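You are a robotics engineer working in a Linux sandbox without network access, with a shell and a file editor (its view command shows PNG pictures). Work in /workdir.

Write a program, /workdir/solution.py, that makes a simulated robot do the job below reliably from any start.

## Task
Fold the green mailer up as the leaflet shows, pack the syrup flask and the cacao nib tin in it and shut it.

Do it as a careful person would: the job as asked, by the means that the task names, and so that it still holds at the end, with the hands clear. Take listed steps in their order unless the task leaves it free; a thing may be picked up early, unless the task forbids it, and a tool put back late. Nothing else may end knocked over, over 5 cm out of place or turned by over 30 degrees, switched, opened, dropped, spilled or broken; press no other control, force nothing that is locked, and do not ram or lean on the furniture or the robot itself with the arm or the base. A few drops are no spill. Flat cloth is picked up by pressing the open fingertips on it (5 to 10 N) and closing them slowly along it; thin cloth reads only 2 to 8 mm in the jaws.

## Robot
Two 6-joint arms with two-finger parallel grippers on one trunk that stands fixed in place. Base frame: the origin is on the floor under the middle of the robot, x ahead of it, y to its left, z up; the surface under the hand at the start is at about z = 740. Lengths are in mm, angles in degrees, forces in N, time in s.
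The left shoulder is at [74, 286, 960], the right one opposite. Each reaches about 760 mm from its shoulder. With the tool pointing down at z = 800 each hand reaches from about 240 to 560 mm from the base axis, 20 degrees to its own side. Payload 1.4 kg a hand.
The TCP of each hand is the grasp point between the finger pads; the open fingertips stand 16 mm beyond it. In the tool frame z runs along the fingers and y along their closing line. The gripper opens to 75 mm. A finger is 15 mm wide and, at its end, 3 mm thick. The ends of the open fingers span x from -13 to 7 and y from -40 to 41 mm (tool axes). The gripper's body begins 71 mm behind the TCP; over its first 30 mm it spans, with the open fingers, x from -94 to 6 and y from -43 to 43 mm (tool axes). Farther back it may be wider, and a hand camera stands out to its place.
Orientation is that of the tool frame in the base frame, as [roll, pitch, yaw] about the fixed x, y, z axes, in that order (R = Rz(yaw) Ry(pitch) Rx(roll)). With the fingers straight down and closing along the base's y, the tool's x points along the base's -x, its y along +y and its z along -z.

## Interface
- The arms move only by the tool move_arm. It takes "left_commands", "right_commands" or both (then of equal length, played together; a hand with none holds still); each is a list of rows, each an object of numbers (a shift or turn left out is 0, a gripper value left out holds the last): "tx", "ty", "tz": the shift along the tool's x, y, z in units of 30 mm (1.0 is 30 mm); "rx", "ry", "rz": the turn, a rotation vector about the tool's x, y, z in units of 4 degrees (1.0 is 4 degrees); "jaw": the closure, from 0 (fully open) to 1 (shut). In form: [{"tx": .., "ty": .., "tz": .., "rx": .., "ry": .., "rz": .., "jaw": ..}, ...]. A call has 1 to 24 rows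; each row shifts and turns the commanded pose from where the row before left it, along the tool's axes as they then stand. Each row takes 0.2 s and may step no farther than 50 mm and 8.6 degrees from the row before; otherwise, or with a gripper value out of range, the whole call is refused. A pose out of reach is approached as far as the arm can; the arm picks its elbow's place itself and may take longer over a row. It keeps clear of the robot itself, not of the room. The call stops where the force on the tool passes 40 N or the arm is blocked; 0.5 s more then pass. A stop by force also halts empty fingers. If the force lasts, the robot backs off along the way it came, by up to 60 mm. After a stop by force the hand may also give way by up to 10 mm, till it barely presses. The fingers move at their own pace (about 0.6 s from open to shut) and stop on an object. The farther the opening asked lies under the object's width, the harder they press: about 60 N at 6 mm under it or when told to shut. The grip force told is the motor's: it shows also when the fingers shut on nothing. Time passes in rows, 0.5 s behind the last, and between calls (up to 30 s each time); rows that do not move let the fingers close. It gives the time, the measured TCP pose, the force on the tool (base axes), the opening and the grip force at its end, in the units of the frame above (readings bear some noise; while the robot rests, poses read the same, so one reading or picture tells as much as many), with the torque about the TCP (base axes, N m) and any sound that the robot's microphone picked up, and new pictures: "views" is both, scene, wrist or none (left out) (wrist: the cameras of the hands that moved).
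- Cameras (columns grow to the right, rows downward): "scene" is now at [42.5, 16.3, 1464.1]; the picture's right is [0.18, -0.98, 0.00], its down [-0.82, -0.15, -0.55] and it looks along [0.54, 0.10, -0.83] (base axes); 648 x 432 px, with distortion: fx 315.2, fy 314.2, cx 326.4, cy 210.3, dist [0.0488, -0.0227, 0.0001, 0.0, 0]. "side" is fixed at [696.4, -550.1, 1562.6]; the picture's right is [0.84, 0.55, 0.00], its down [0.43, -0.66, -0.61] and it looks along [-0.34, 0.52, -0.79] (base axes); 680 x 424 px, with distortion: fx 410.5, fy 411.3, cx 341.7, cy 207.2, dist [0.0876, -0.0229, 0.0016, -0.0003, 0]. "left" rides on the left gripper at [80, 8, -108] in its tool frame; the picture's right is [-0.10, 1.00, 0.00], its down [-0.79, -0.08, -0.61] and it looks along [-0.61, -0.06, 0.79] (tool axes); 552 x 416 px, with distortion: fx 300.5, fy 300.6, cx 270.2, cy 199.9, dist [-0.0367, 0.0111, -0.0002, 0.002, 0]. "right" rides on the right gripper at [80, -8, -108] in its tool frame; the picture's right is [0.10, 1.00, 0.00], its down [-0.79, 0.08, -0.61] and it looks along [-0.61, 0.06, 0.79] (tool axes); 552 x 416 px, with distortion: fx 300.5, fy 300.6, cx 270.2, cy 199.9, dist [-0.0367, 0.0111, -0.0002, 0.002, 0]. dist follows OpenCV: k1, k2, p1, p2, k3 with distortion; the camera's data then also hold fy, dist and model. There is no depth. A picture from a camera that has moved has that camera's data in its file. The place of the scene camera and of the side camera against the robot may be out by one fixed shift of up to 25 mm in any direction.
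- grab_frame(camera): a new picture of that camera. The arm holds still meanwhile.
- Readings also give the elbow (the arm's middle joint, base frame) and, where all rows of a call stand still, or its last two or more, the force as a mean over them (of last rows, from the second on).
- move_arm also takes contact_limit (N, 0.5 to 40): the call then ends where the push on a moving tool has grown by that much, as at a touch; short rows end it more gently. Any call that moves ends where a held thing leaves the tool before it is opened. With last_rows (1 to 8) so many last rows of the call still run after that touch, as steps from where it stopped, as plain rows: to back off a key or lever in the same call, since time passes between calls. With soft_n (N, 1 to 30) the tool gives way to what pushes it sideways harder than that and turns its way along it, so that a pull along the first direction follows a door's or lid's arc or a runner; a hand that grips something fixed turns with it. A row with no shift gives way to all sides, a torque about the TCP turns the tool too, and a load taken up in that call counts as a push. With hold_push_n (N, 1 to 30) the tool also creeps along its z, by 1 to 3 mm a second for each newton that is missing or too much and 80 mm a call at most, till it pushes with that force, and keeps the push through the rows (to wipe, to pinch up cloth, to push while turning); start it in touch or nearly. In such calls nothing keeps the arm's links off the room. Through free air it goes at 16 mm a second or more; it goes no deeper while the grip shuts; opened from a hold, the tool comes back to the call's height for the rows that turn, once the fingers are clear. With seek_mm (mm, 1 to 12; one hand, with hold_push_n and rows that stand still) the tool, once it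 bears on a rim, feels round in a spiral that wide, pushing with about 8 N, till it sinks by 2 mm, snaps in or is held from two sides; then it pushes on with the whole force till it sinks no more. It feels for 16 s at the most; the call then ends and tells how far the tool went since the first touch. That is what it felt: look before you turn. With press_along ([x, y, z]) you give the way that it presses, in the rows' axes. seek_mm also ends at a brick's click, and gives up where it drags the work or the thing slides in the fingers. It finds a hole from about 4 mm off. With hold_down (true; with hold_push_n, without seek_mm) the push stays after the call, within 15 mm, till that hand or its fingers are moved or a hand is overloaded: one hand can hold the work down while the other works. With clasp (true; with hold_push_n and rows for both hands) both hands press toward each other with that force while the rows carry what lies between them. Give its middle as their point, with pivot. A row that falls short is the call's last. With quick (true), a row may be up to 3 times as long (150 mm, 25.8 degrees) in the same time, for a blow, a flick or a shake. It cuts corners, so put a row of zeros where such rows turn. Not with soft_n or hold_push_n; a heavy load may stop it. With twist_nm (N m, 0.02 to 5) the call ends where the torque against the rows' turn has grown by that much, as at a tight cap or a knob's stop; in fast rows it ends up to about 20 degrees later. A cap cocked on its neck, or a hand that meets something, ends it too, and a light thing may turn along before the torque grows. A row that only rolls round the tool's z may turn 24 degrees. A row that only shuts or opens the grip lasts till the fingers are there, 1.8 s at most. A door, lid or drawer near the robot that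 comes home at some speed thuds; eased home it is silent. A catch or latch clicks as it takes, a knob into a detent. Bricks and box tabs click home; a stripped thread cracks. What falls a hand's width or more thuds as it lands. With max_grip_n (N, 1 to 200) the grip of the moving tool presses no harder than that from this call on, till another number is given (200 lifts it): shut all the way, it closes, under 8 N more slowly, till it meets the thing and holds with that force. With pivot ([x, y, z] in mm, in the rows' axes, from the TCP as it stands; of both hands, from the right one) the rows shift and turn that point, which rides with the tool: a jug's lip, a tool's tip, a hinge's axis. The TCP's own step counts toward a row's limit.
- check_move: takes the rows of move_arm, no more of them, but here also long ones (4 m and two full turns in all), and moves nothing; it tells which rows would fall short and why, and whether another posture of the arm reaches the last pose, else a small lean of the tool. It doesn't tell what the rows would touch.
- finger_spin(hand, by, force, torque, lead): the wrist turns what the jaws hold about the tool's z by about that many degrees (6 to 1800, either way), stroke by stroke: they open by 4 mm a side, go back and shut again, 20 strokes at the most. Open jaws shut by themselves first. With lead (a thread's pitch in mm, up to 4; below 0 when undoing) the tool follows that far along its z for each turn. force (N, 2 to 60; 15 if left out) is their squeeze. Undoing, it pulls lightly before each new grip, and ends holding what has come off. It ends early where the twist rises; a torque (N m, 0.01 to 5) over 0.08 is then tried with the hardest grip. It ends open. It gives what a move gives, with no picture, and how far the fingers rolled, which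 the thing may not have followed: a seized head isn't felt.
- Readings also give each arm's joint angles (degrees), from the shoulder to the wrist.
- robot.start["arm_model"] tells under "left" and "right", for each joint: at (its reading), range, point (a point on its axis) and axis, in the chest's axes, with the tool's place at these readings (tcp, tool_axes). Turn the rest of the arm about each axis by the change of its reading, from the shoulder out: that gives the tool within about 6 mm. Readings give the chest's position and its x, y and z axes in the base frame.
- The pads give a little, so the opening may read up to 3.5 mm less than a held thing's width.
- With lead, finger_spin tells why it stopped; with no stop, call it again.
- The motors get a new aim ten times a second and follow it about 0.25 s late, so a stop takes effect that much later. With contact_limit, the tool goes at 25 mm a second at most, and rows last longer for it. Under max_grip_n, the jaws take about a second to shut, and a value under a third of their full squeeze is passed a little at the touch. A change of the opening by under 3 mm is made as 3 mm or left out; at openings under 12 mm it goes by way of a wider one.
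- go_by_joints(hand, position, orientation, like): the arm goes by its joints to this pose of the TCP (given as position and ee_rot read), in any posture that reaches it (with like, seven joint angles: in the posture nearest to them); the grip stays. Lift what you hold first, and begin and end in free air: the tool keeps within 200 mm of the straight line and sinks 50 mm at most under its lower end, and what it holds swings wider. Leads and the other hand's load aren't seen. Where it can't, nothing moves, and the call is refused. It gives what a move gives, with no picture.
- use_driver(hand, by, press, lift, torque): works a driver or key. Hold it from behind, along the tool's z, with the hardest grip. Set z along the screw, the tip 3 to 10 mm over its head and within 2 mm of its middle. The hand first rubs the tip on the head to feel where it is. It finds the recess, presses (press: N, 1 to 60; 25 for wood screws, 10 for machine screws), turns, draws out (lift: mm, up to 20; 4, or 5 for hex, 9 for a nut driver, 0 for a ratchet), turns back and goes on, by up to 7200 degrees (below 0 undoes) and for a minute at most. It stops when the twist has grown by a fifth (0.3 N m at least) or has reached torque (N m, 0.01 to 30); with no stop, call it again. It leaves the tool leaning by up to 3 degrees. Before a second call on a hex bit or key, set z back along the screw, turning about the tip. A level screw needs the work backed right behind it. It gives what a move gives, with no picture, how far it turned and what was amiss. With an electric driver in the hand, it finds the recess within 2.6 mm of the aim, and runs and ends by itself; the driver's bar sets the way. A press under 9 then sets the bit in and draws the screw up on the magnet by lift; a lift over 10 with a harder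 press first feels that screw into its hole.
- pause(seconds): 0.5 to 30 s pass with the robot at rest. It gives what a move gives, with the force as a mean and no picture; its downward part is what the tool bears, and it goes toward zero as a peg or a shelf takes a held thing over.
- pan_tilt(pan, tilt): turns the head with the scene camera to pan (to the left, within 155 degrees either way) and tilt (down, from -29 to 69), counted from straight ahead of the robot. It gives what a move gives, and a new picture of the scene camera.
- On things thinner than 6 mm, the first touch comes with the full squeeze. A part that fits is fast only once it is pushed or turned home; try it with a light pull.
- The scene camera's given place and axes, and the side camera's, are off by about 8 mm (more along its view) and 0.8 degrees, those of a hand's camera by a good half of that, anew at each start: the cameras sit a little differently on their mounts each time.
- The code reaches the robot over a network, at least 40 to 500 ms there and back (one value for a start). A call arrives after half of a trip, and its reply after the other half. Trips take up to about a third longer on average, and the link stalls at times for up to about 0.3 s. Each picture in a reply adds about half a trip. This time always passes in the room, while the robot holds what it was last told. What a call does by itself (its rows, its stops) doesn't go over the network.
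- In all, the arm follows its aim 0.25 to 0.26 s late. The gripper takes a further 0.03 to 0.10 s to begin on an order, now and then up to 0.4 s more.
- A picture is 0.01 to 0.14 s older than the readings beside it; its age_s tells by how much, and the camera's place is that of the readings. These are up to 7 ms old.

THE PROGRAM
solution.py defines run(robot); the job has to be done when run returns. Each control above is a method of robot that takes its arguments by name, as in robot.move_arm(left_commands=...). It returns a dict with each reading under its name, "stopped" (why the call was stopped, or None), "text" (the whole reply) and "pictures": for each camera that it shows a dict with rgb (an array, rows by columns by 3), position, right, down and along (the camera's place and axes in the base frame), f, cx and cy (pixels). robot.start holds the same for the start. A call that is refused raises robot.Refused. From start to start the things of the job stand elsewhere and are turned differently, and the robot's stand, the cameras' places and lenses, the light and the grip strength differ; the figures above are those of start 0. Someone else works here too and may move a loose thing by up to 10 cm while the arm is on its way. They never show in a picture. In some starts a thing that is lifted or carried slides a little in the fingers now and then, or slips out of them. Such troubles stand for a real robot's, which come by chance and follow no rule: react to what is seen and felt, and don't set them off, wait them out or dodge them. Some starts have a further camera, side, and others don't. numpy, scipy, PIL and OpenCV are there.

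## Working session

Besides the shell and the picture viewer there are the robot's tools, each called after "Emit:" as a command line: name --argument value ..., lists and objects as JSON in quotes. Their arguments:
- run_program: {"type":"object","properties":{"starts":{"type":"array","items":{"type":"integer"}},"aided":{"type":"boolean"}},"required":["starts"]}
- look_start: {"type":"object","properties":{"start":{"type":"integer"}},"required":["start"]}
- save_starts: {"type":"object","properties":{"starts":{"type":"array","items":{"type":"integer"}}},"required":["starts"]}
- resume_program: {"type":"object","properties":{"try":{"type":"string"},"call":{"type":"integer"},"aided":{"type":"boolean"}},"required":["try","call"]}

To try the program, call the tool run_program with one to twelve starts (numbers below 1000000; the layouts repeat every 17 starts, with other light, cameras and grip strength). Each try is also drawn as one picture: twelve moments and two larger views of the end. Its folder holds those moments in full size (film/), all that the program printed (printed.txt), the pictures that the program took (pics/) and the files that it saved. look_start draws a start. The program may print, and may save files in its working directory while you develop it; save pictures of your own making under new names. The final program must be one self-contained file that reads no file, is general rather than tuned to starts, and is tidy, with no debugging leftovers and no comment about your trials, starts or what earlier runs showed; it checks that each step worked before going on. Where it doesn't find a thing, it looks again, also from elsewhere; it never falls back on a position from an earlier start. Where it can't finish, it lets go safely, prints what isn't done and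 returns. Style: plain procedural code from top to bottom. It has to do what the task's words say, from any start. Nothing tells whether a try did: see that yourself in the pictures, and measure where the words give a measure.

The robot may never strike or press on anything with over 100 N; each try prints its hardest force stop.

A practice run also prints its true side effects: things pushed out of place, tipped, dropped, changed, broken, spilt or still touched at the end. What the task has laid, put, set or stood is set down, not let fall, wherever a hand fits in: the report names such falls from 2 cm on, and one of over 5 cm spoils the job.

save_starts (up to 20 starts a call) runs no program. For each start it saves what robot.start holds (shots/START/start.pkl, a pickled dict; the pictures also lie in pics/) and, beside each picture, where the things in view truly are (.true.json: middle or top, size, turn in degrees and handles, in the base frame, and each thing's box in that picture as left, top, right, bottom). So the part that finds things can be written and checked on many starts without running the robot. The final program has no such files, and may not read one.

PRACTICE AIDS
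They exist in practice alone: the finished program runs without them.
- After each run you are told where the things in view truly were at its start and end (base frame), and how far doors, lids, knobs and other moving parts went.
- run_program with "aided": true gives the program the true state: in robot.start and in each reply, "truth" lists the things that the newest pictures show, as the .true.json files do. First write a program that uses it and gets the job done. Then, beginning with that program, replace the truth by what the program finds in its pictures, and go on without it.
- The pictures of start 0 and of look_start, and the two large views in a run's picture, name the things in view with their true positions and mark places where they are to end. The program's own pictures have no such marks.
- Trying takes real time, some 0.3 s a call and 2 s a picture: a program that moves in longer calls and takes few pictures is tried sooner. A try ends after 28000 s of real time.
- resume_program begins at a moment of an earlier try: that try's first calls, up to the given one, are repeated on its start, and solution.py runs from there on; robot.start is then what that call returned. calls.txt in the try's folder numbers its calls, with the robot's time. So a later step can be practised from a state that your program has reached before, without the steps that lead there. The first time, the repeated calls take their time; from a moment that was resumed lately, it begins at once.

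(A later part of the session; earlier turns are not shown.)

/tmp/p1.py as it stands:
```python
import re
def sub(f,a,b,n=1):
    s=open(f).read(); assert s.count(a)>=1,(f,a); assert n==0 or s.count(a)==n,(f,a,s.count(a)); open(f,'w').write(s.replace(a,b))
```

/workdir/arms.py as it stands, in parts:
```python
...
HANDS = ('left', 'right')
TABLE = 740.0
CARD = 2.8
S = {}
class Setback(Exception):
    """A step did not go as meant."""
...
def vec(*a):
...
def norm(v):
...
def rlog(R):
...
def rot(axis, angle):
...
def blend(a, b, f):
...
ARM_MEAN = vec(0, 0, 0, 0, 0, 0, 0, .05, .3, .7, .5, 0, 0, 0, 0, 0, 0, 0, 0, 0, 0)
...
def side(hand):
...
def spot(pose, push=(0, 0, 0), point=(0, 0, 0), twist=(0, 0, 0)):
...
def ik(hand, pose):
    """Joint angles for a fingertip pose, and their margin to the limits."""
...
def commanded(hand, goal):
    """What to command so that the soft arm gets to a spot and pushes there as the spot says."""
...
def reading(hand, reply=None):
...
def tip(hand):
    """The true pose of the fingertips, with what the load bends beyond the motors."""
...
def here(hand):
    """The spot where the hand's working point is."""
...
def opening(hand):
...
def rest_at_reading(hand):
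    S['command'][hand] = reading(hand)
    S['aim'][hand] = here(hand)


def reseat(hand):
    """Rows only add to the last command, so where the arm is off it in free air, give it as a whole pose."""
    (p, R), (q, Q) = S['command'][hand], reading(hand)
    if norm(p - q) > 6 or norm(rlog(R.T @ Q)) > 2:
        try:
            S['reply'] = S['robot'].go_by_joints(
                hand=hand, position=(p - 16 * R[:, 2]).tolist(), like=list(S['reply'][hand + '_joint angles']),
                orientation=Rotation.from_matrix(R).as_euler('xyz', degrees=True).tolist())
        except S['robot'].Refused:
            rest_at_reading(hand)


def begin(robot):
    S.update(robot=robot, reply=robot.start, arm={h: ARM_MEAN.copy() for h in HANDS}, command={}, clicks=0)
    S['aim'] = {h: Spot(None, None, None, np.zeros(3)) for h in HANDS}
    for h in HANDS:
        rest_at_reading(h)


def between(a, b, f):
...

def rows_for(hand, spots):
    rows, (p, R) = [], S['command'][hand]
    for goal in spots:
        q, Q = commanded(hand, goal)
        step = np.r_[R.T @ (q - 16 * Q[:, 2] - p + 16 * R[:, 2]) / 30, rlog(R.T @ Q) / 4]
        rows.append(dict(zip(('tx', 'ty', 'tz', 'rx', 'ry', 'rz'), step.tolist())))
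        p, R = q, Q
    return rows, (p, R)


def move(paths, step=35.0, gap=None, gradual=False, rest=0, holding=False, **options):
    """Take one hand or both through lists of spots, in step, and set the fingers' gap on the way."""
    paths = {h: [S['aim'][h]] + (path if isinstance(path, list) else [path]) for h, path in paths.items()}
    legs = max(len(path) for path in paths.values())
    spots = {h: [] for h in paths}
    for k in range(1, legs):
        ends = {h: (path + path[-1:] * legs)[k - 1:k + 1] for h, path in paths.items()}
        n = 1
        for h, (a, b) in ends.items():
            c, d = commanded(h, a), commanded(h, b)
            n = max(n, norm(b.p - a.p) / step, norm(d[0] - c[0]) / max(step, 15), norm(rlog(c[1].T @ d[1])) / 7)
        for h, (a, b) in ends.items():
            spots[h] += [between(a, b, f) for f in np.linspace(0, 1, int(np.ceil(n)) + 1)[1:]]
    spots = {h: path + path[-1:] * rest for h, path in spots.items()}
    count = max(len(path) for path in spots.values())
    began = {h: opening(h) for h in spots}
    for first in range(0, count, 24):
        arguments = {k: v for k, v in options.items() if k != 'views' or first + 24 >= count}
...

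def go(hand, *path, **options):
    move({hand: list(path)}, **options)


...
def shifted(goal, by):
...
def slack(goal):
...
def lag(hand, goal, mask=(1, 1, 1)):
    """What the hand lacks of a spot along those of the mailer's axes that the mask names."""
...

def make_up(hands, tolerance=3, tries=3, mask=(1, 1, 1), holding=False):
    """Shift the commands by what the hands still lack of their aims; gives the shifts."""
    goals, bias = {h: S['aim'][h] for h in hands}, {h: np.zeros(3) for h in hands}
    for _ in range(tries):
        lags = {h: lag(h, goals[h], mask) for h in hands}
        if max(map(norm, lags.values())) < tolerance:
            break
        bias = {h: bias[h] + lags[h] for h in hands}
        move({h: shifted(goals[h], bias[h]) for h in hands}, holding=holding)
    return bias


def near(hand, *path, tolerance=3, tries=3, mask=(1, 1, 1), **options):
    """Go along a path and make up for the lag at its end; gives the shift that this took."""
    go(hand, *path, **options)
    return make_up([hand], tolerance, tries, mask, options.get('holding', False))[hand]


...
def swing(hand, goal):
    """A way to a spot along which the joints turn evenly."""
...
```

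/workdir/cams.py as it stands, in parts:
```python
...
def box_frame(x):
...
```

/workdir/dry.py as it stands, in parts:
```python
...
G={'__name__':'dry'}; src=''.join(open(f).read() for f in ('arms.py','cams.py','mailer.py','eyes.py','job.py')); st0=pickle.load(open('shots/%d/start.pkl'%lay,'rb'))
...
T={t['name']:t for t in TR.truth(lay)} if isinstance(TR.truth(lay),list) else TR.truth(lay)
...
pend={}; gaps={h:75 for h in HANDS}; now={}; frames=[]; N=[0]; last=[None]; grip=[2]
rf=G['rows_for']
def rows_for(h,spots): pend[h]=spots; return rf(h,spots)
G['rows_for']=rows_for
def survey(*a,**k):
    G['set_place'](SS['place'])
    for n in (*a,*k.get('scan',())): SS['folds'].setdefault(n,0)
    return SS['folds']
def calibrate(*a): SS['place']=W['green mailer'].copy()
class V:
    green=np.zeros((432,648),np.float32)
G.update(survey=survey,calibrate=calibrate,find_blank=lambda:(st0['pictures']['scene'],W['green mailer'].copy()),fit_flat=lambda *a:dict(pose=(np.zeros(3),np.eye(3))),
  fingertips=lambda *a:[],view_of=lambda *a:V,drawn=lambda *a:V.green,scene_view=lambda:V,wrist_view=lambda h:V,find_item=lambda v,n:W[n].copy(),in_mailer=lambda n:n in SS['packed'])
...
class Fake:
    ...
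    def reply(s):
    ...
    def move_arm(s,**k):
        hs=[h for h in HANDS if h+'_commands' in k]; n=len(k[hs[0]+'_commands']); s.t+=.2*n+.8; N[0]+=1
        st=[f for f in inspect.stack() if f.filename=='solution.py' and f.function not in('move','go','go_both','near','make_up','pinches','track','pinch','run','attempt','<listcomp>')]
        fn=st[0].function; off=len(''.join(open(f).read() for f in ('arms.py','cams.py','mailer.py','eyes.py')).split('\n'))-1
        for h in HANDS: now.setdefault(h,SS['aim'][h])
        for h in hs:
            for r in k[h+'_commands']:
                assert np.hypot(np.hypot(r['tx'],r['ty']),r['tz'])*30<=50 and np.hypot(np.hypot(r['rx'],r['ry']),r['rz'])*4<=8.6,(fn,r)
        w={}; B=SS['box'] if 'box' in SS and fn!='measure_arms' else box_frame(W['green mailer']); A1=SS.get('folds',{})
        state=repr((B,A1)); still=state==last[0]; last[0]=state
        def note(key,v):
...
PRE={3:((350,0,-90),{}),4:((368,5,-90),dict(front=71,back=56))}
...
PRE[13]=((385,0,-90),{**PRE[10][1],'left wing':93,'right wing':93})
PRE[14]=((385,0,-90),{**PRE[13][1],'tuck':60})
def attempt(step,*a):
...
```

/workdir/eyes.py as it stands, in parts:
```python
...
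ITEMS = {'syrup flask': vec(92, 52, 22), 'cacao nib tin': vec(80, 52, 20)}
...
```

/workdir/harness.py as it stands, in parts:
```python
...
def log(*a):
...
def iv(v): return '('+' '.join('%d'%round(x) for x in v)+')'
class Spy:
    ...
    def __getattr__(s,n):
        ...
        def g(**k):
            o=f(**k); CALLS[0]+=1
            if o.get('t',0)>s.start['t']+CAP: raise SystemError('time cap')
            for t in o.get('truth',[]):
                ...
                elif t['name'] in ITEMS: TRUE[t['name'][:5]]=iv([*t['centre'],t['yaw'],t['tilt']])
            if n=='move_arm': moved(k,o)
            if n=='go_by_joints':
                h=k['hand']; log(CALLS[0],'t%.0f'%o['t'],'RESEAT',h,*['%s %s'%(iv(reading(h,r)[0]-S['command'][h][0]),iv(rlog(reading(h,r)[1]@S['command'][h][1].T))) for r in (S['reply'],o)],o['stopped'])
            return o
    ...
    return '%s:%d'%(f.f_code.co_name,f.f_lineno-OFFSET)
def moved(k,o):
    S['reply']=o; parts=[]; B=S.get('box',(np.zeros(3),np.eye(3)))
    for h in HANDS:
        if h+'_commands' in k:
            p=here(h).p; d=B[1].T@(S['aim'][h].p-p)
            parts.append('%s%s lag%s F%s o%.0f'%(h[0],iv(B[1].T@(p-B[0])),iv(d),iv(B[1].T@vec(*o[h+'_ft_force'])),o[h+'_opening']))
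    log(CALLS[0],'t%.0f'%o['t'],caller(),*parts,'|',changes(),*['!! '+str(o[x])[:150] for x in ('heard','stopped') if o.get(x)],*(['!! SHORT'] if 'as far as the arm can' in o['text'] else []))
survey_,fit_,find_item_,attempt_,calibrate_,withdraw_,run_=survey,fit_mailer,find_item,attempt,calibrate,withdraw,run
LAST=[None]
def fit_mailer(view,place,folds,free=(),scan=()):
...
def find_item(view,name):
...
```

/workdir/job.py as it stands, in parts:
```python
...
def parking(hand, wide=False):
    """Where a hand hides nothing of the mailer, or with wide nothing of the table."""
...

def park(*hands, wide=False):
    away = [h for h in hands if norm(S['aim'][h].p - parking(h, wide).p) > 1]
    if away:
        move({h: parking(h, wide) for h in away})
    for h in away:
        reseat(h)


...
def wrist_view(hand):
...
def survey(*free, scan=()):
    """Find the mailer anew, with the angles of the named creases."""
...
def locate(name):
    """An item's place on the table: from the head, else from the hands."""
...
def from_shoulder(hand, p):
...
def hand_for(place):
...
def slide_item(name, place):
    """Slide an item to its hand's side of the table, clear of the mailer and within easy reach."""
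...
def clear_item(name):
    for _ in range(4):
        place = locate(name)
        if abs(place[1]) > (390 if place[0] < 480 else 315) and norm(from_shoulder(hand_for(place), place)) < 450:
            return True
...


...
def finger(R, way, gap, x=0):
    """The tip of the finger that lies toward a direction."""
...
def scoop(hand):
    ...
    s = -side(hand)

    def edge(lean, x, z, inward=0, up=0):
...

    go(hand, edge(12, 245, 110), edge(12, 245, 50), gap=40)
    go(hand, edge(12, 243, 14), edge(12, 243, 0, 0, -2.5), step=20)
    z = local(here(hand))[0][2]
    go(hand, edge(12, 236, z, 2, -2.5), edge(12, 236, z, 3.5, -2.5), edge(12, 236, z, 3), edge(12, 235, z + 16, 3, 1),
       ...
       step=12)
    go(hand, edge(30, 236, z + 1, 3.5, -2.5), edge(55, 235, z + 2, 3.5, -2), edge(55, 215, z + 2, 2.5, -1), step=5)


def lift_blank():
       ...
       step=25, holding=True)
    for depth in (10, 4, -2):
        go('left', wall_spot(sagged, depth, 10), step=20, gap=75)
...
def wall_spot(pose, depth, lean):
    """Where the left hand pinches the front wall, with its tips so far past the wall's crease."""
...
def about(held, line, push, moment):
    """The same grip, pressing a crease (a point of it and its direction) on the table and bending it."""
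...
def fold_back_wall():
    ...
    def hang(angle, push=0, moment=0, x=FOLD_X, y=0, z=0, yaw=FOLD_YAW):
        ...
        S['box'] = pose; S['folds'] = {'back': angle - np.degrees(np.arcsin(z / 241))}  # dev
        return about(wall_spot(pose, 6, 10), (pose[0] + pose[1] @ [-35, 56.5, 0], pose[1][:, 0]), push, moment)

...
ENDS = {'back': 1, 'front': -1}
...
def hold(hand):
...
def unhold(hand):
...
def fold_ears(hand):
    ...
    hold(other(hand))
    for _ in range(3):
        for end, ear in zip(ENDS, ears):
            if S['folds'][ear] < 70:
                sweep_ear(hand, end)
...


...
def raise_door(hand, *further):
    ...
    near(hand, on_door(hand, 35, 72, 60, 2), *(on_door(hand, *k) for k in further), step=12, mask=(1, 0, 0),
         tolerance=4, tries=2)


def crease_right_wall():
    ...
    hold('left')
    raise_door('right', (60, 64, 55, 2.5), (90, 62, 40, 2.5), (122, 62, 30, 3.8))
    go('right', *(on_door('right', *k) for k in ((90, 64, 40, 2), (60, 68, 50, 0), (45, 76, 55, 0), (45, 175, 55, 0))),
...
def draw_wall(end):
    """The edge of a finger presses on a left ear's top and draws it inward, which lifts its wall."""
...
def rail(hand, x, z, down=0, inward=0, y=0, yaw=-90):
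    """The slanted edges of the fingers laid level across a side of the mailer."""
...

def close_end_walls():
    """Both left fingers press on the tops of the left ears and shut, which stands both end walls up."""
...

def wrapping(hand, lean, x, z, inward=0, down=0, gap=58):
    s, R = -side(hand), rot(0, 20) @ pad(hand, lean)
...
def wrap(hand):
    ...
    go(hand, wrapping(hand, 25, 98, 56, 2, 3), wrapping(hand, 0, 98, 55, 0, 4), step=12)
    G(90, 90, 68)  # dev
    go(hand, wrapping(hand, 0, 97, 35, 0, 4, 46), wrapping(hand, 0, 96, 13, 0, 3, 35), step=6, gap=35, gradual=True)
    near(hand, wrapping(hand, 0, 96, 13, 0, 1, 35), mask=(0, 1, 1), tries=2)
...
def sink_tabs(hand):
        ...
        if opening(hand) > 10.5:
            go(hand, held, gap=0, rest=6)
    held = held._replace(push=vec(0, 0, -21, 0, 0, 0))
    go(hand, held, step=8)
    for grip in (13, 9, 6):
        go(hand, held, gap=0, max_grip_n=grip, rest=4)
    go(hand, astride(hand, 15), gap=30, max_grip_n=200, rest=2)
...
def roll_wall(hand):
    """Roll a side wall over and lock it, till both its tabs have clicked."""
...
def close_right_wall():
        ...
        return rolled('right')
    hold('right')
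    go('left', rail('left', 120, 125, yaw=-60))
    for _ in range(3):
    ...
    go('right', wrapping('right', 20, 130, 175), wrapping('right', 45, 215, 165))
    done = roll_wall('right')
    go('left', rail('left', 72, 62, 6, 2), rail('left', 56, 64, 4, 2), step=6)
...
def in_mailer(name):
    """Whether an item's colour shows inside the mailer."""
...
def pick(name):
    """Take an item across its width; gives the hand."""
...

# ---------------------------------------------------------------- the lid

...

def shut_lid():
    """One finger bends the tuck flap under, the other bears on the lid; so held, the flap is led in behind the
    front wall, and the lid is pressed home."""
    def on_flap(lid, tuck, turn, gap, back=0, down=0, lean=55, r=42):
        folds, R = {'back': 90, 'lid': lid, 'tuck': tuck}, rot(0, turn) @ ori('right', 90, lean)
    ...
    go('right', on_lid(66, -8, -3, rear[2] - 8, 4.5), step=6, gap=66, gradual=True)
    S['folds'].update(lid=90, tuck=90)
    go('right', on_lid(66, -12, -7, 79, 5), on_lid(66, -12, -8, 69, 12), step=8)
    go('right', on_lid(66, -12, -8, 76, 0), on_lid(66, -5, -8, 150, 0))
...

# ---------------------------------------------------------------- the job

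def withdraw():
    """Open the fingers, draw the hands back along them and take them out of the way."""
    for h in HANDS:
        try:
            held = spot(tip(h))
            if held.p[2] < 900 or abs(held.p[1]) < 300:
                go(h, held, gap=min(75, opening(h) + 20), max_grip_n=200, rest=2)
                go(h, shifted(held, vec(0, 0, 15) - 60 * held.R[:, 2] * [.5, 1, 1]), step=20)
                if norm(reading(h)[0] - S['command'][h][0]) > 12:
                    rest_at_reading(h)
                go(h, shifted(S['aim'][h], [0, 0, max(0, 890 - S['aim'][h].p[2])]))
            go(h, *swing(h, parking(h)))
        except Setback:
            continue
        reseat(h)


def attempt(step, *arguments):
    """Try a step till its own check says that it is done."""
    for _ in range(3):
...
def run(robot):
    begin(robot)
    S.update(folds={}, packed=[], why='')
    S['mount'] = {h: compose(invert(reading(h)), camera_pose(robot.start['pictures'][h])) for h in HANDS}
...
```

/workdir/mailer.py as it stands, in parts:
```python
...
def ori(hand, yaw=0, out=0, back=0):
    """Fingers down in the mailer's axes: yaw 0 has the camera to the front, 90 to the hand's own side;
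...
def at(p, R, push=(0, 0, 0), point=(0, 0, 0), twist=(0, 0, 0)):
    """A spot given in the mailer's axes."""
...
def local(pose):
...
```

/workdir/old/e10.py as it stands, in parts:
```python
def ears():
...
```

```bash
cd /workdir; mkdir -p bak && cp arms.py cams.py mailer.py eyes.py job.py harness.py bak/ && cat > /tmp/e1.py <<'EOF'
exec(open('/tmp/p1.py').read())
import re
# --- arms
sub('arms.py','''    S['command'][hand] = reading(hand)
    S['aim'][hand] = here(hand)
''','''    S['command'][hand], S['adrift'][hand] = reading(hand), True
    S['aim'][hand] = here(hand)
''')
sub('arms.py','''    """Rows only add to the last command, so where the arm is off it in free air, give it as a whole pose."""
    (p, R), (q, Q) = S['command'][hand], reading(hand)
    if norm(p - q) > 6 or norm(rlog(R.T @ Q)) > 2:
''','''    """Rows only add to the last command; where that is in doubt, give it anew as a whole pose, in free air."""
    (p, R), (q, Q) = S['command'][hand], reading(hand)
    if S['adrift'][hand] or norm(p - q) > 7 or norm(rlog(R.T @ Q)) > 2:
''')
sub('arms.py','''.as_euler('xyz', degrees=True).tolist())
        except''','''.as_euler('xyz', degrees=True).tolist())
            S['adrift'][hand] = False
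        except''')
sub('arms.py','''    S.update(robot=robot, reply=robot.start, arm={h: ARM_MEAN.copy() for h in HANDS}, command={}, clicks=0)
''','''    S.update(robot=robot, reply=robot.start, command={}, adrift={}, moved=(), clicks=0)
    S['arm'] = {h: ARM_MEAN.copy() for h in HANDS}
''')
s=open('arms.py').read()
a=s.index('def rows_for'); b=s.index('def go(hand')
s=s[:a]+'''def row_between(a, b):
    (p, R), (q, Q) = a, b
    step = np.r_[R.T @ (q - 16 * Q[:, 2] - p + 16 * R[:, 2]) / 30, rlog(R.T @ Q) / 4]
    return dict(zip(('tx', 'ty', 'tz', 'rx', 'ry', 'rz'), step.tolist()))


def play(spots, jaws, options):
    """One call of the arms: a row for each spot."""
    poses = {h: [S['command'][h]] + [commanded(h, goal) for goal in path] for h, path in spots.items()}
    rows = {h + '_commands': [dict(row_between(a, b), **jaw) for a, b, jaw in zip(way, way[1:], jaws[h])]
            for h, way in poses.items()}
    try:
        S['reply'] = reply = S['robot'].move_arm(**rows, **options)
    except S['robot'].Refused as refusal:
        raise Setback(str(refusal))
    S['moved'] = list(spots)
    S['clicks'] += str(reply.get('heard')).count('click')
    short = re.search(r'(left|right) hand out of reach.*?row (\\d+).*?short by ([\\d.]+) mm', reply['text'])
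    if reply['stopped']:
        for h in HANDS:
            rest_at_reading(h)
        raise Setback(reply['stopped'])
    for h, way in poses.items():
        k = int(short[2]) if short else len(spots[h])
        S['command'][h], S['aim'][h] = way[k], spots[h][k - 1]
        if short and h == short[1]:
            share = min(1, float(short[3]) / (norm(way[k][0] - way[k - 1][0]) + .1))
            S['command'][h], S['adrift'][h] = blend(way[k], way[k - 1], share), True
    if short and (k < len(spots[h]) - 1 or float(short[3]) > 8):
        raise Setback('a place is out of reach')


def move(paths, step=35.0, gap=None, gradual=False, rest=0, **options):
    """Take one hand or both through lists of spots, in step, and set the fingers' gap on the way."""
    paths = {h: [S['aim'][h]] + (path if isinstance(path, list) else [path]) for h, path in paths.items()}
    spots = {h: [] for h in paths}
    for k in range(1, max(map(len, paths.values()))):
        legs, n = {h: (path + path[-1:] * k)[k - 1:k + 1] for h, path in paths.items()}, 1
        for h, (a, b) in legs.items():
            c, d = S['command'][h] if k == 1 else commanded(h, a), commanded(h, b)
            n = max(n, norm(b.p - a.p) / step, norm(d[0] - c[0]) / max(step, 15), norm(rlog(c[1].T @ d[1])) / 7)
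        for h, (a, b) in legs.items():
            spots[h] += [between(a, b, f) for f in np.linspace(0, 1, int(np.ceil(n)) + 1)[1:]]
    count, jaws = max(map(len, spots.values())), {}
    for h, path in spots.items():
        path += path[-1:] * rest
        shares = np.minimum(1, np.arange(1, len(path) + 1) / (count if gradual else 1))
        jaws[h] = [{} if gap is None else {'jaw': float(np.clip(1 - (gap * f + opening(h) * (1 - f)) / 75, 0, 1))}
                   for f in shares]
    for k in range(0, count + rest, 24):
        play(*({h: rows[k:k + 24] for h, rows in table.items()} for table in (spots, jaws)), options)


'''+s[b:]
open('arms.py','w').write(s)
sub('arms.py','def make_up(hands, tolerance=3, tries=3, mask=(1, 1, 1), holding=False):','def make_up(hands, tolerance=3, tries=3, mask=(1, 1, 1)):')
sub('arms.py','''        bias = {h: bias[h] + lags[h] for h in hands}
        move({h: shifted(goals[h], bias[h]) for h in hands}, holding=holding)
''','''        bias = {h: bias[h] + lags[h] for h in hands}
        if max(map(norm, bias.values())) > 40:
            raise Setback('something is in the way')
        move({h: shifted(goals[h], bias[h]) for h in hands})
''')
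sub('arms.py',"mask, options.get('holding', False))[hand]","mask)[hand]")
s=open('job.py').read()
s=re.sub(r',\s*holding=True','',s)
open('job.py','w').write(s)
EOF
python3 /tmp/e1.py; grep -n "holding\|gap={" job.py arms.py; grep -n "drag:137\|drag:13" runs/04[67]*/out.txt | grep "drag:137" | sed 's/.*out.txt://' | cut -c1-170 | head -30
```

```text
51:45 t101 drag:137 l(-121 -14 6) lag(-1 -13 -4) F(-2 3 8) o0 r(176 -3 6) lag(3 -7 -3) F(-3 2 6) o0 | box=(368 8 742 -85 0)
40:36 t87 drag:137 r(333 259 25) lag(0 -16 -5) F(-1 2 9) o0 | cacao=(423 -442 750 -173 0)
41:37 t88 drag:137 r(333 259 25) lag(-1 -23 -5) F(-1 3 8) o0 | 
53:47 t108 drag:137 l(-122 -123 6) lag(0 -14 -3) F(0 3 7) o0 r(115 52 6) lag(0 6 -3) F(3 -3 9) o0 | box=(357 -3 741 -93 0)
61:55 t125 drag:137 l(-144 -25 6) lag(-3 -17 -3) F(0 6 7) o0 r(155 3 6) lag(-6 4 -4) F(0 -3 9) o0 | box=(347 -5 742 -88 0)
51:45 t112 drag:137 l(-93 -37 6) lag(-6 2 -3) F(-1 2 7) o0 r(190 -111 8) lag(6 -16 -5) F(-2 6 10) o0 | box=(377 7 741 -83 0)
30:28 t75 drag:137 l(-417 171 28) lag(5 -16 -6) F(1 4 8) o0 | syrup=(446 426 751 82 0)
31:29 t76 drag:137 l(-418 164 28) lag(8 -18 -6) F(1 4 7) o0 | syrup=(440 427 751 83 0)
53:47 t110 drag:137 l(-147 5 5) lag(7 11 -2) F(-2 -4 11) o0 r(158 23 4) lag(-3 12 -1) F(0 -5 8) o0 | box=(301 -3 742 -86 0)
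30:28 t79 drag:137 l(-335 -69 27) lag(13 -8 -5) F(-2 4 8) o0 | syrup=(431 427 751 140 0)
52:46 t120 drag:137 l(-37 -26 8) lag(2 -20 -5) F(-4 4 7) o0 r(212 128 6) lag(5 -3 -3) F(-2 -2 8) o0 | 
53:47 t121 drag:137 l(-34 -31 8) lag(-1 -26 -5) F(-3 4 7) o0 r(213 128 6) lag(8 -5 -3) F(-3 -2 8) o0 | box=(347 11 742 -90 0)
61:55 t140 drag:137 l(-138 -6 7) lag(-1 -14 -4) F(-2 4 7) o0 r(162 18 4) lag(-6 10 -1) F(0 -5 8) o0 | box=(350 3 742 -86 0)
44:38 t84 drag:137 l(-291 62 9) lag(-17 -15 -6) F(4 1 7) o0 r(0 25 7) lag(-2 -5 -4) F(3 -1 7) o0 | box=(329 -26 742 -84 0)
45:39 t85 drag:137 l(-292 63 9) lag(-22 -24 -7) F(5 1 6) o0 r(-1 27 8) lag(1 -11 -5) F(3 0 11) o0 | 
82:76 t168 drag:137 l(-145 41 7) lag(-14 -4 -4) F(0 -2 8) o0 r(80 -145 9) lag(-6 -23 -7) F(1 5 8) o0 | box=(337 1 742 -79 0)
83:77 t169 drag:137 l(-144 41 7) lag(-25 -7 -5) F(2 -1 6) o0 r(80 -148 9) lag(-3 -22 -6) F(3 5 7) o0 | box=(336 1 742 -79 0)
91:85 t186 drag:137 l(-150 3 6) lag(-1 -2 -4) F(0 0 10) o0 r(143 -29 9) lag(6 -23 -7) F(0 5 7) o0 | box=(322 0 742 -84 0)
```

```bash
cd /workdir; cat > /tmp/e2.py <<'EOF'
exec(open('/tmp/p1.py').read())
sub('arms.py',"c, d = S['command'][h] if k == 1 else commanded(h, a), commanded(h, b)","c, d = commanded(h, a), commanded(h, b)")
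sub('arms.py','''        bias = {h: bias[h] + lags[h] for h in hands}
        if max(map(norm, bias.values())) > 40:
            raise Setback('something is in the way')
''','''        if max(map(norm, lags.values())) > 30:
            raise Setback('something is in the way')
        bias = {h: bias[h] + lags[h] for h in hands}
''')
J='job.py'
sub(J,'''    for h in away:
        reseat(h)
''','''    for h in hands:
        reseat(h)
''')
# scoop
sub(J,'''    go(hand, edge(12, 245, 110), edge(12, 245, 50), gap=40)
    go(hand, edge(12, 243, 14), edge(12, 243, 0, 0, -2.5), step=20)
''','''    go(hand, edge(12, 245, 110), edge(12, 244, 20), gap=40)
    go(hand, edge(12, 243, -2, 0, -2.5), step=5)
''')
sub(J,'''edge(55, 215, z + 2, 2.5, -1), step=5)
''','''edge(55, 221, z + 2, 2.5, -1), step=5)
    if abs(local(here(hand))[0][0]) > 228:
        raise Setback('the ' + hand + ' finger did not get under the side wall')
    go(hand, edge(55, 215, z + 2, 2.5, -1))
''')
sub(J,"for depth in (10, 4, -2):","for depth in (17, 12, 7, 2):")
sub(J,"about(wall_spot(pose, 6, 10), (pose[0]","about(wall_spot(pose, 10, 10), (pose[0]")
sub(J,'''           tolerance=4, tries=2)''' if False else '''         tolerance=4, tries=2)''','''         tolerance=4, tries=1)''')
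sub(J,"(122, 62, 30, 3.8))","(122, 62, 35, 3.8))")
s=open(J).read()
a=s.index('def close_end_walls'); b=s.index('def wrapping')
s=s[:a]+'''def stand_end_walls():
    """Both left fingers press on the tops of the left ears and close till both end walls are nearly upright:
    any farther, and a lining lands on them; less far, and it lands on the ears."""
    go('left', rail('left', 72, 98), gap=75)
    bias = near('left', rail('left', 72, 82), tolerance=2, tries=2, mask=(0, 1, 0))
    go('left', shifted(rail('left', 72, 74), bias), shifted(rail('left', 72, 68, 8), bias), step=6)
    S['folds'].update(front=82, back=80)
    gap, y = 46, -4
    for _ in range(6):
        z, down = np.interp(gap, [19, 50], [58, 66]), np.interp(gap, [19, 50], [17, 12])
        go('left', shifted(rail('left', 72, z, down, 1.5, y), bias), step=1.5, gap=gap, gradual=True, rest=1)
        folds = survey(scan=ENDS)
        back, front = (folds[end] - S['upright'] for end in ENDS)
        if max(abs(back), abs(front)) < 2.3 or min(back, front) < -16:
            break
        gap = np.clip(gap + .9 * (front + back), 16, 50)
        y = np.clip(y - 1.2 * (front - back), -22, 10)
    if max(abs(back), abs(front)) > 3.6:
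        raise Setback('the end walls do not stand upright')


'''+s[b:]
open(J,'w').write(s)
sub(J,'''    G(90, 90, 68)  # dev
''','''    if local(here(hand))[0][2] > 64:
        S['upright'] -= 1
        raise Setback('the ' + hand + ' lining has caught on an end wall')
    G(90, 90, 68)  # dev
''')
sub(J,'''            go(hand, held, gap=0, rest=6)
''','''            go(hand, held, gap=0, rest=6)
    if opening(hand) > 13:
        go(hand, held, gap=50, rest=2)
        raise Setback('the ' + hand + ' wall does not close')
''')
s=open(J).read()
a=s.index("    hold('right')\n    go('left', rail('left', 120, 125, yaw=-60))"); b=s.index("    done = roll_wall('right')")
s=s[:a]+'''    low = [end for end in ENDS if S['folds'][end] < 62]
    if low:
        hold('right')
    go('left', rail('left', 120, 125, yaw=-60))
    if low:
        for end in low:
            draw_wall(end)
        unhold('right')
        go('right', wrapping('right', 20, 130, 175), wrapping('right', 45, 215, 165))
        survey(scan=ENDS)
    stand_end_walls()
'''+s[b:]
open(J,'w').write(s)
sub(J,"S.update(folds={}, packed=[], why='')","S.update(folds={}, packed=[], upright=87, why='')")
s=open(J).read()
a=s.index('def withdraw'); b=s.index('def attempt')
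s=s[:a]+'''def withdraw():
    """Open the fingers, draw the hands back along them and take them out of the way, the last one moved first."""
    busy = sorted(HANDS, key=lambda h: h not in S['moved'])
    for h in busy * 3:
        try:
            held = spot(tip(h))
            if h in busy and (held.p[2] < 900 or abs(held.p[1]) < 300):
                go(h, held, gap=min(75, opening(h) + 20), max_grip_n=200, rest=2)
                go(h, shifted(held, vec(0, 0, 15) - 60 * held.R[:, 2] * [.5, 1, 1]), step=20)
                go(h, shifted(S['aim'][h], [0, 0, max(0, 890 - S['aim'][h].p[2])]))
            if h in busy:
                go(h, *swing(h, parking(h)))
                reseat(h)
                busy.remove(h)
        except Setback:
            continue


'''+s[b:]
open(J,'w').write(s)
sub(J,'''    for _ in range(3):
        try:
            if step(*arguments):''','''    for _ in range(4):
        try:
            if step(*arguments):''')
EOF
python3 /tmp/e2.py; grep -n "def pick" -A 48 job.py | head -5
```

```text
616:def pick(name):
617-    """Take an item across its width; gives the hand."""
618-    place = locate(name)
619-    hand = hand_for(place)
620-    if norm(from_shoulder(hand, place)) > 460 or abs(local(box_frame(place))[0][0]) < 230:
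```

```bash
cd /workdir; cat > /tmp/e3.py <<'EOF'
exec(open('/tmp/p1.py').read())
J='job.py'
s=open(J).read()
a=s.index('def withdraw'); b=s.index('def attempt')
s=s[:a]+'''def withdraw():
    """Open the fingers, draw the hands back along them and take them out of the way, the last one moved first."""
    for h in sorted(HANDS, key=lambda hand: hand not in S['moved']) * 3:
        try:
            held = spot(tip(h))
            if held.p[2] < 900 or abs(held.p[1]) < 300:
                go(h, held, gap=min(75, opening(h) + 20), max_grip_n=200, rest=2)
                go(h, shifted(held, vec(0, 0, 15) - 60 * held.R[:, 2] * [.5, 1, 1]), step=20)
                go(h, shifted(S['aim'][h], [0, 0, max(0, 905 - S['aim'][h].p[2])]))
            if not parked(h):
                go(h, *swing(h, parking(h)))
            reseat(h)
        except Setback:
            continue


'''+s[b:]
a=s.index('def pick'); b=s.index('# ---------------------------------------------------------------- the lid')
s=s[:a]+'''def pick(name):
    """Take an item across its width; gives the hand."""
    place = locate(name)
    hand = hand_for(place)
    if norm(from_shoulder(hand, place)) > 460 or abs(local(box_frame(place))[0][0]) < 230:
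        slide_item(name, place)
        place = locate(name)

    def over(z):
        p = vec(*place[:2], TABLE + z)
        turns = [rot(2, place[2] + k) @ ori(hand, 90, 15) for k in (0, 180)]
        return spot((p, min(turns, key=lambda R: abs(ik(hand, (vec(*p[:2], TABLE), R))[0][5] + 20))))

    go(hand, *swing(hand, over(110)), over(55), gap=75)
    seen = find_item(wrist_view(hand), name)
    if seen is None or norm(seen[:2] - place[:2]) > 22 or abs((seen[2] - place[2] + 90) % 180 - 90) > 10:
        raise Setback('the ' + name + ' is not where it was')
    place[:2] += .65 * (seen[:2] - place[:2])
    near(hand, over(35), over(8), step=15, tolerance=2, mask=(1, 1, 0))
    if here(hand).p[2] > TABLE + 17:
        raise Setback('the fingers did not get down beside the ' + name)
    go(hand, S['aim'][hand], gap=0, max_grip_n=25, rest=5)
    if not 46 < opening(hand) < 57:
        raise Setback('the ' + name + ' is not in the fingers')
    return hand


def pack(name):
    survey()
    if name in S['packed'] and in_mailer(name):
        return True
    hand = pick(name)
    origin, height = S['aim'][hand], here(hand).p[2] - TABLE
    floor = CARD + sum(ITEMS[below][2] for below in S['packed'] if below != name)

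    def inside(z, down=0, x=0):
        return at((-side(hand) * x, 5 - z * .14, height + floor + z + 3), ori(hand, 90, 15, 8), (0, 0, -down))

    S['packed'] = list(dict.fromkeys(S['packed'] + [name]))
    try:
        go(hand, shifted(origin, [0, 0, 45]))
        go(hand, *swing(hand, inside(45 - floor, 0, 210)))
        survey()
        go(hand, inside(96 - floor, 0, 180), inside(96 - floor))
        bias = near(hand, inside(15), tolerance=3, step=20, mask=(1, 1, 0))
        go(hand, shifted(inside(-1, 2), bias), step=8)
        if lag(hand, inside(0))[2] < -20 or opening(hand) < 40:
            raise Setback('the ' + name + ' did not get down into the mailer')
    except Setback:
        if opening(hand) > 40:
            go(hand, shifted(S['aim'][hand], [0, 0, TABLE + 115 - S['aim'][hand].p[2]]))
            go(hand, *swing(hand, shifted(origin, [0, 0, 100])), shifted(origin, [0, 0, 25]))
            go(hand, origin, step=8)
        raise
    go(hand, slack(S['aim'][hand]), gap=60, rest=3)
    go(hand, inside(100 - floor), inside(130 - floor, 0, 215))
    park(hand)
    return in_mailer(name)


'''+s[b:]
open(J,'w').write(s)
sub(J,'''def park(*hands, wide=False):
    away = [h for h in hands if norm(S['aim'][h].p - parking(h, wide).p) > 1]
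''','''def parked(hand, wide=False):
    return norm(S['aim'][hand].p - parking(hand, wide).p) < 1


def park(*hands, wide=False):
    away = [h for h in hands if not parked(h, wide)]
''')
sub(J,'''def shut_lid():
    """One finger bends the tuck flap under, the other bears on the lid; so held, the flap is led in behind the
    front wall, and the lid is pressed home."""
''','''def tuck_in():
    """One finger bends the tuck flap under, the other bears on the lid; so held, the flap is led in behind the
    front wall."""
''')
s=open(J).read()
a=s.index("    S['folds'].update(lid=90, tuck=90)\n"); b=s.index('# ---------------------------------------------------------------- the job')
s=s[:a]+'''    S['folds'].update(lid=83, tuck=96)


def lid_from_side():
    """The angles of the lid and its flap; from above, a lid that is ajar looks shut."""
    go('left', *swing('left', at((-190, 10, 130), ori('left', 90, 45))), gap=75)
    S['folds'] = fit_mailer(wrist_view('left'), S['place'], S['folds'], scan=['lid', 'tuck'])[1]
    park('left')
    return S['folds']['lid'], S['folds']['tuck']


def shut_lid():
    def on_lid(z, down=0):
        R = rot(0, -12) @ ori('right', 90, 42)
        return at((-3, -22, z), R, (0, -.8, -down), finger(R, (0, 1, 0), 66, 5))

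    if S['folds']['lid'] > 20:
        survey()
        lid_from_side()
    else:
        survey('tuck')
    if S['folds']['lid'] < 62:
        tuck_in()
    else:
        go('right', *swing('right', on_lid(150)), on_lid(110), gap=66)
    go('right', on_lid(79, 5), on_lid(69, 12), step=8)
    S['folds'].update(lid=90, tuck=90)
    down = local(here('right'))[0][2] < 79
    go('right', on_lid(76), on_lid(150))
    park('right')
    survey()
    lid, tuck = lid_from_side()
    return down and lid > 84 and tuck > 78


'''+s[b:]
open(J,'w').write(s)
H='harness.py'
sub(H,"'go_both','near'","'go_both','play','near'")
sub(H,"""def moved(k,o):
    S['reply']=o; parts=[]""","""play_=play
def play(spots,jaws,options):
    n=CALLS[0]; aims={h:path[-1] for h,path in spots.items()}
    try: play_(spots,jaws,options)
    finally:
        if CALLS[0]>n: moved(aims,S['reply'])
def moved(k,o):
    parts=[]""")
sub(H,"            if n=='move_arm': moved(k,o)\n","")
sub(H,"""        if h+'_commands' in k:
            p=here(h).p; d=B[1].T@(S['aim'][h].p-p)""","""        if h in k:
            p=here(h).p; d=B[1].T@(k[h].p-p)""")
sub(H,"""*(['!! SHORT'] if 'as far as the arm can' in o['text'] else []))""","""*(['!! SHORT '+re.search(r'\\w+ hand out of reach.*',o['text'])[0][:260]] if 'as far as the arm can' in o['text'] else []))""")
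sub(H,"survey_,fit_,","""lid_=lid_from_side
def lid_from_side():
    r=lid_(); log(CALLS[0],'  SIDE',iv(r),'true',TRUE.get('lid'),TRUE.get('tuck'),'place',iv(REC[-1]['out'][0]),'amiss %.2f'%LAST[0]); return r
survey_,fit_,""")
D='dry.py'
sub(D,"""rf=G['rows_for']
def rows_for(h,spots): pend[h]=spots; return rf(h,spots)
G['rows_for']=rows_for""","""rf=G['play']
def play(spots,*a): pend.update(spots); return rf(spots,*a)
G['play']=play""")
sub(D,"'move','go','go_both'","'move','play','go','go_both'")
sub(D,"""    for n in (*a,*k.get('scan',())): SS['folds'].setdefault(n,0)
""","""    for n in (*a,*k.get('scan',())): SS['folds'].setdefault(n,0)
    if inspect.stack()[1].function=='stand_end_walls': SS['folds'].update(front=SS['folds']['front']+2.5,back=SS['folds']['back']+3.5)
""")
sub(D,"G.update(survey=survey,","G.update(survey=survey,fit_mailer=lambda v,p,f,**k:(p,f,0),")
sub(D,"{**PRE[13][1],'tuck':60}","{**PRE[13][1],'tuck':60,'lid':0}")
EOF
python3 /tmp/e3.py; python3 mk.py && python3 dry.py 1 0:14 2>&1 | cut -c1-200 | tail -70
```

```text
1684 lines
124 t305 wrap 497 r 3 | boxl -0.6 f+1.1 left_front_ear 2
125 t307 wrap 499 r 8 | boxl -0.6 f+1.1 left_front_ear 7 | boxr 3.6 f-1.1 right_wall 7
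126 t310 wrap 504 r 8 | boxl -0.6 f+1.1 left_front_ear 7 | boxr 1.4 f-1.3 right_wall 7
127 t311 wrap 505 r 1 | boxl -0.6 f+1.1 left_front_ear 0 | boxr 1.4 f-1.3 right_wall 0
128 t313 wrap 508 r 6 | boxl -0.6 f+1.1 left_front_ear 5 | boxr -1.9 f+1.2 right_lining 5
129 t315 sink_tabs 525 r 7 | plate 11.1 cam  r 6 | boxl -0.6 f+1.1 left_front_ear 0 | boxr -1.9 f+1.2 right_lining 0
130 t317 sink_tabs 527 r 5 | plate 11.1 cam  r 0 | boxl -0.6 f+1.1 left_front_ear 0 | boxr -1.9 f+1.2 right_lining 0
131 t319 sink_tabs 527 r 5 | plate 11.1 cam  r 0 | boxl -0.6 f+1.1 left_front_ear 0 | boxr -1.9 f+1.2 right_lining 0
132 t320 sink_tabs 527 r 5 | plate 11.1 cam  r 0 | boxl -0.6 f+1.1 left_front_ear 0 | boxr -1.9 f+1.2 right_lining 0
133 t322 sink_tabs 528 r 5 | boxl -0.6 f+1.1 left_front_ear 0
134 t325 sink_tabs 529 r 11 | boxl -0.6 f+1.1 left_front_ear 0
135 t328 seat_wall 537 r 10 | boxl -0.6 f+1.1 left_front_ear 1
136 t332 seat_wall 538 r 14 | boxl -0.6 f+1.1 left_front_ear 1 | boxr 0.3 f-1.1 right_top 13
137 t335 seat_wall 539 r 15 | boxl -0.6 f+1.1 left_front_ear 0 | boxr 1.1 f-1.1 right_top 0
138 t337 close_right_wall 579 l 6 | ik 7 l [ 14  33 127   4  47 110] 5 | boxl -1.9 f-1.1 left_back_ear 3
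139 t340 close_right_wall 580 l 10 | ik 8 l [ 13  25 126  12  44 109] 1
== 8 close_right_wall True t343 calls 140 [368.   5. -90.]
142 t348 close_left_wall 592 r 4 | boxr -3.9 f+1.1 right_lining 0
143 t349 close_left_wall 593 r 2 | boxr -3.9 f+1.1 right_lining 0
144 t351 scoop 218 l 8 | boxr -3.9 f+1.1 right_lining 1
145 t353 scoop 219 l 5 | boxr -3.9 f+1.1 right_lining 0
146 t356 scoop 221 l 9 | boxr -3.9 f+1.1 right_lining 0
147 t358 scoop 223 l 9 | boxr -3.9 f+1.1 right_lining 0
148 t361 scoop 225 l 9 | boxr -3.9 f+1.1 right_lining 0
149 t362 scoop 228 l 1 | boxr -3.9 f+1.1 right_lining 0
150 t364 raise_door 409 l 5 | boxl -11.4 f+1.2 left_lining 4 | boxr -3.9 f+1.1 right_lining 4
151 t366 raise_door 410 l 9 | boxr -3.9 f+1.1 right_lining 8
152 t369 close_left_wall 598 l 10 | boxr -3.9 f+1.1 right_lining 9
153 t371 roll_wall 550 l 6 | boxr -3.9 f+1.1 right_lining 0
154 t374 wrap 495 l 10 | boxr -3.9 f+1.1 right_lining 9
155 t375 wrap 497 l 3 | boxr -3.9 f+1.1 right_lining 2
156 t378 wrap 499 l 8 | hands 9.1 j5 j5 7 | boxl 3.6 f+1.1 left_wall 7 | boxr -3.9 f+1.1 right_lining 7
157 t380 wrap 504 l 8 | hands 12.4 j5 j5 1 | boxl 1.4 f+1.2 left_wall 7 | boxr -3.9 f+1.1 right_lining 7
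158 t381 wrap 505 l 1 | hands 23.7 j5 j5 0 | boxl 1.4 f+1.2 left_wall 0 | boxr -3.9 f+1.1 right_lining 0
159 t383 wrap 508 l 6 | boxl -1.9 f-1.2 left_lining 5 | boxr -3.9 f+1.1 right_lining 5
160 t385 sink_tabs 525 l 7 | plate 10.7 cam  l 6 | boxl -1.9 f-1.2 left_lining 0 | boxr -3.9 f+1.1 right_lining 0
161 t387 sink_tabs 527 l 5 | plate 10.7 cam  l 0 | boxl -1.9 f-1.2 left_lining 0 | boxr -3.9 f+1.1 right_lining 0
162 t389 sink_tabs 527 l 5 | plate 10.7 cam  l 0 | boxl -1.9 f-1.2 left_lining 0 | boxr -3.9 f+1.1 right_lining 0
163 t391 sink_tabs 527 l 5 | plate 10.7 cam  l 0 | boxl -1.9 f-1.2 left_lining 0 | boxr -3.9 f+1.1 right_lining 0
164 t392 sink_tabs 528 l 5 | boxr -3.9 f+1.1 right_lining 0
165 t395 sink_tabs 529 l 11 | boxr -3.9 f+1.1 right_lining 0
166 t398 seat_wall 537 l 10 | boxr -3.9 f+1.1 right_lining 1
167 t402 seat_wall 538 l 14 | boxl 0.3 f+1.1 left_top 13 | boxr -3.9 f+1.1 right_lining 1
168 t406 seat_wall 539 l 15 | boxl 1.1 f+1.1 left_top 0 | boxr -3.9 f+1.1 right_lining 0
== 9 close_left_wall True t411 calls 171 [368.   5. -90.]
180 t432 pack 664 l 5 | boxl -3.0 j5 tuck 4
181 t434 pack 665 l 3 | boxl -5.4 j5 tuck 2
182 t435 pack 674 l 4 | boxl -5.4 j5 tuck 0
== 10 pack syrup flask True t442 calls 184 [368.   5. -90.]
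192 t459 pack 664 r 3 | boxr -0.7 j5 tuck 2
193 t460 pack 665 r 3 | boxr -5.5 j5 tuck 2
194 t462 pack 674 r 4 | boxr -5.5 j5 tuck 0
== 11 pack cacao nib tin True t468 calls 196 [368.   5. -90.]
199 t476 crease_wings 695 lr 3 | boxl -0.4 f-1.1 left_wing 0 | boxr -0.4 f+1.1 right_wing 0
200 t480 crease_wings 701 lr 18 | boxl -0.4 f-1.1 left_wing 17 | boxr -0.4 f+1.1 right_wing 17
201 t485 crease_wings 701 lr 19 | hands 11.9 body j5 18 | cmd 7.3 body j5 18 | boxl -0.4 f+1.1 left_wing 18 | boxr -0.4 f-1.1 right_wing 18
202 t488 crease_wings 701 lr 10 | boxl -0.4 f+1.1 left_wing 9 | boxr -0.4 f+1.1 right_wing 9
208 t501 squeeze_wings 722 lr 14 | boxl -4.4 f-1.1 left_wing 13 | boxr -4.4 f+1.1 right_wing 13
== 12 fold_wings True t509 calls 211 [385.   0. -90.]
212 t512 crease_tuck 751 r 15 | ik 5 r [ 25  34  47  82  64 -61] 14
213 t514 crease_tuck 752 r 4 | ik 9 r [ 26  33  51  78  65 -60] 0
214 t516 crease_tuck 753 r 4 | boxr -0.4 f+1.1 tuck 0
215 t519 crease_tuck 754 r 14 | boxr -52.2 body tuck 13
216 t522 crease_tuck 756 r 10 | boxr -0.4 f+1.1 tuck 9
== 13 crease_tuck True t525 calls 218 [385.   0. -90.]
225 t538 tuck_in 777 r 3 | boxr 1.9 f+1.1 lid 2
226 t539 tuck_in 777 r 2 | boxr -1.2 f+1.1 tuck 0
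230 t546 shut_lid 813 r 7 | boxr 1.2 f-1.1 lid 6
== 14 shut_lid True t560 calls 234 [385.   0. -90.]
The mailer is folded, packed and shut.
```

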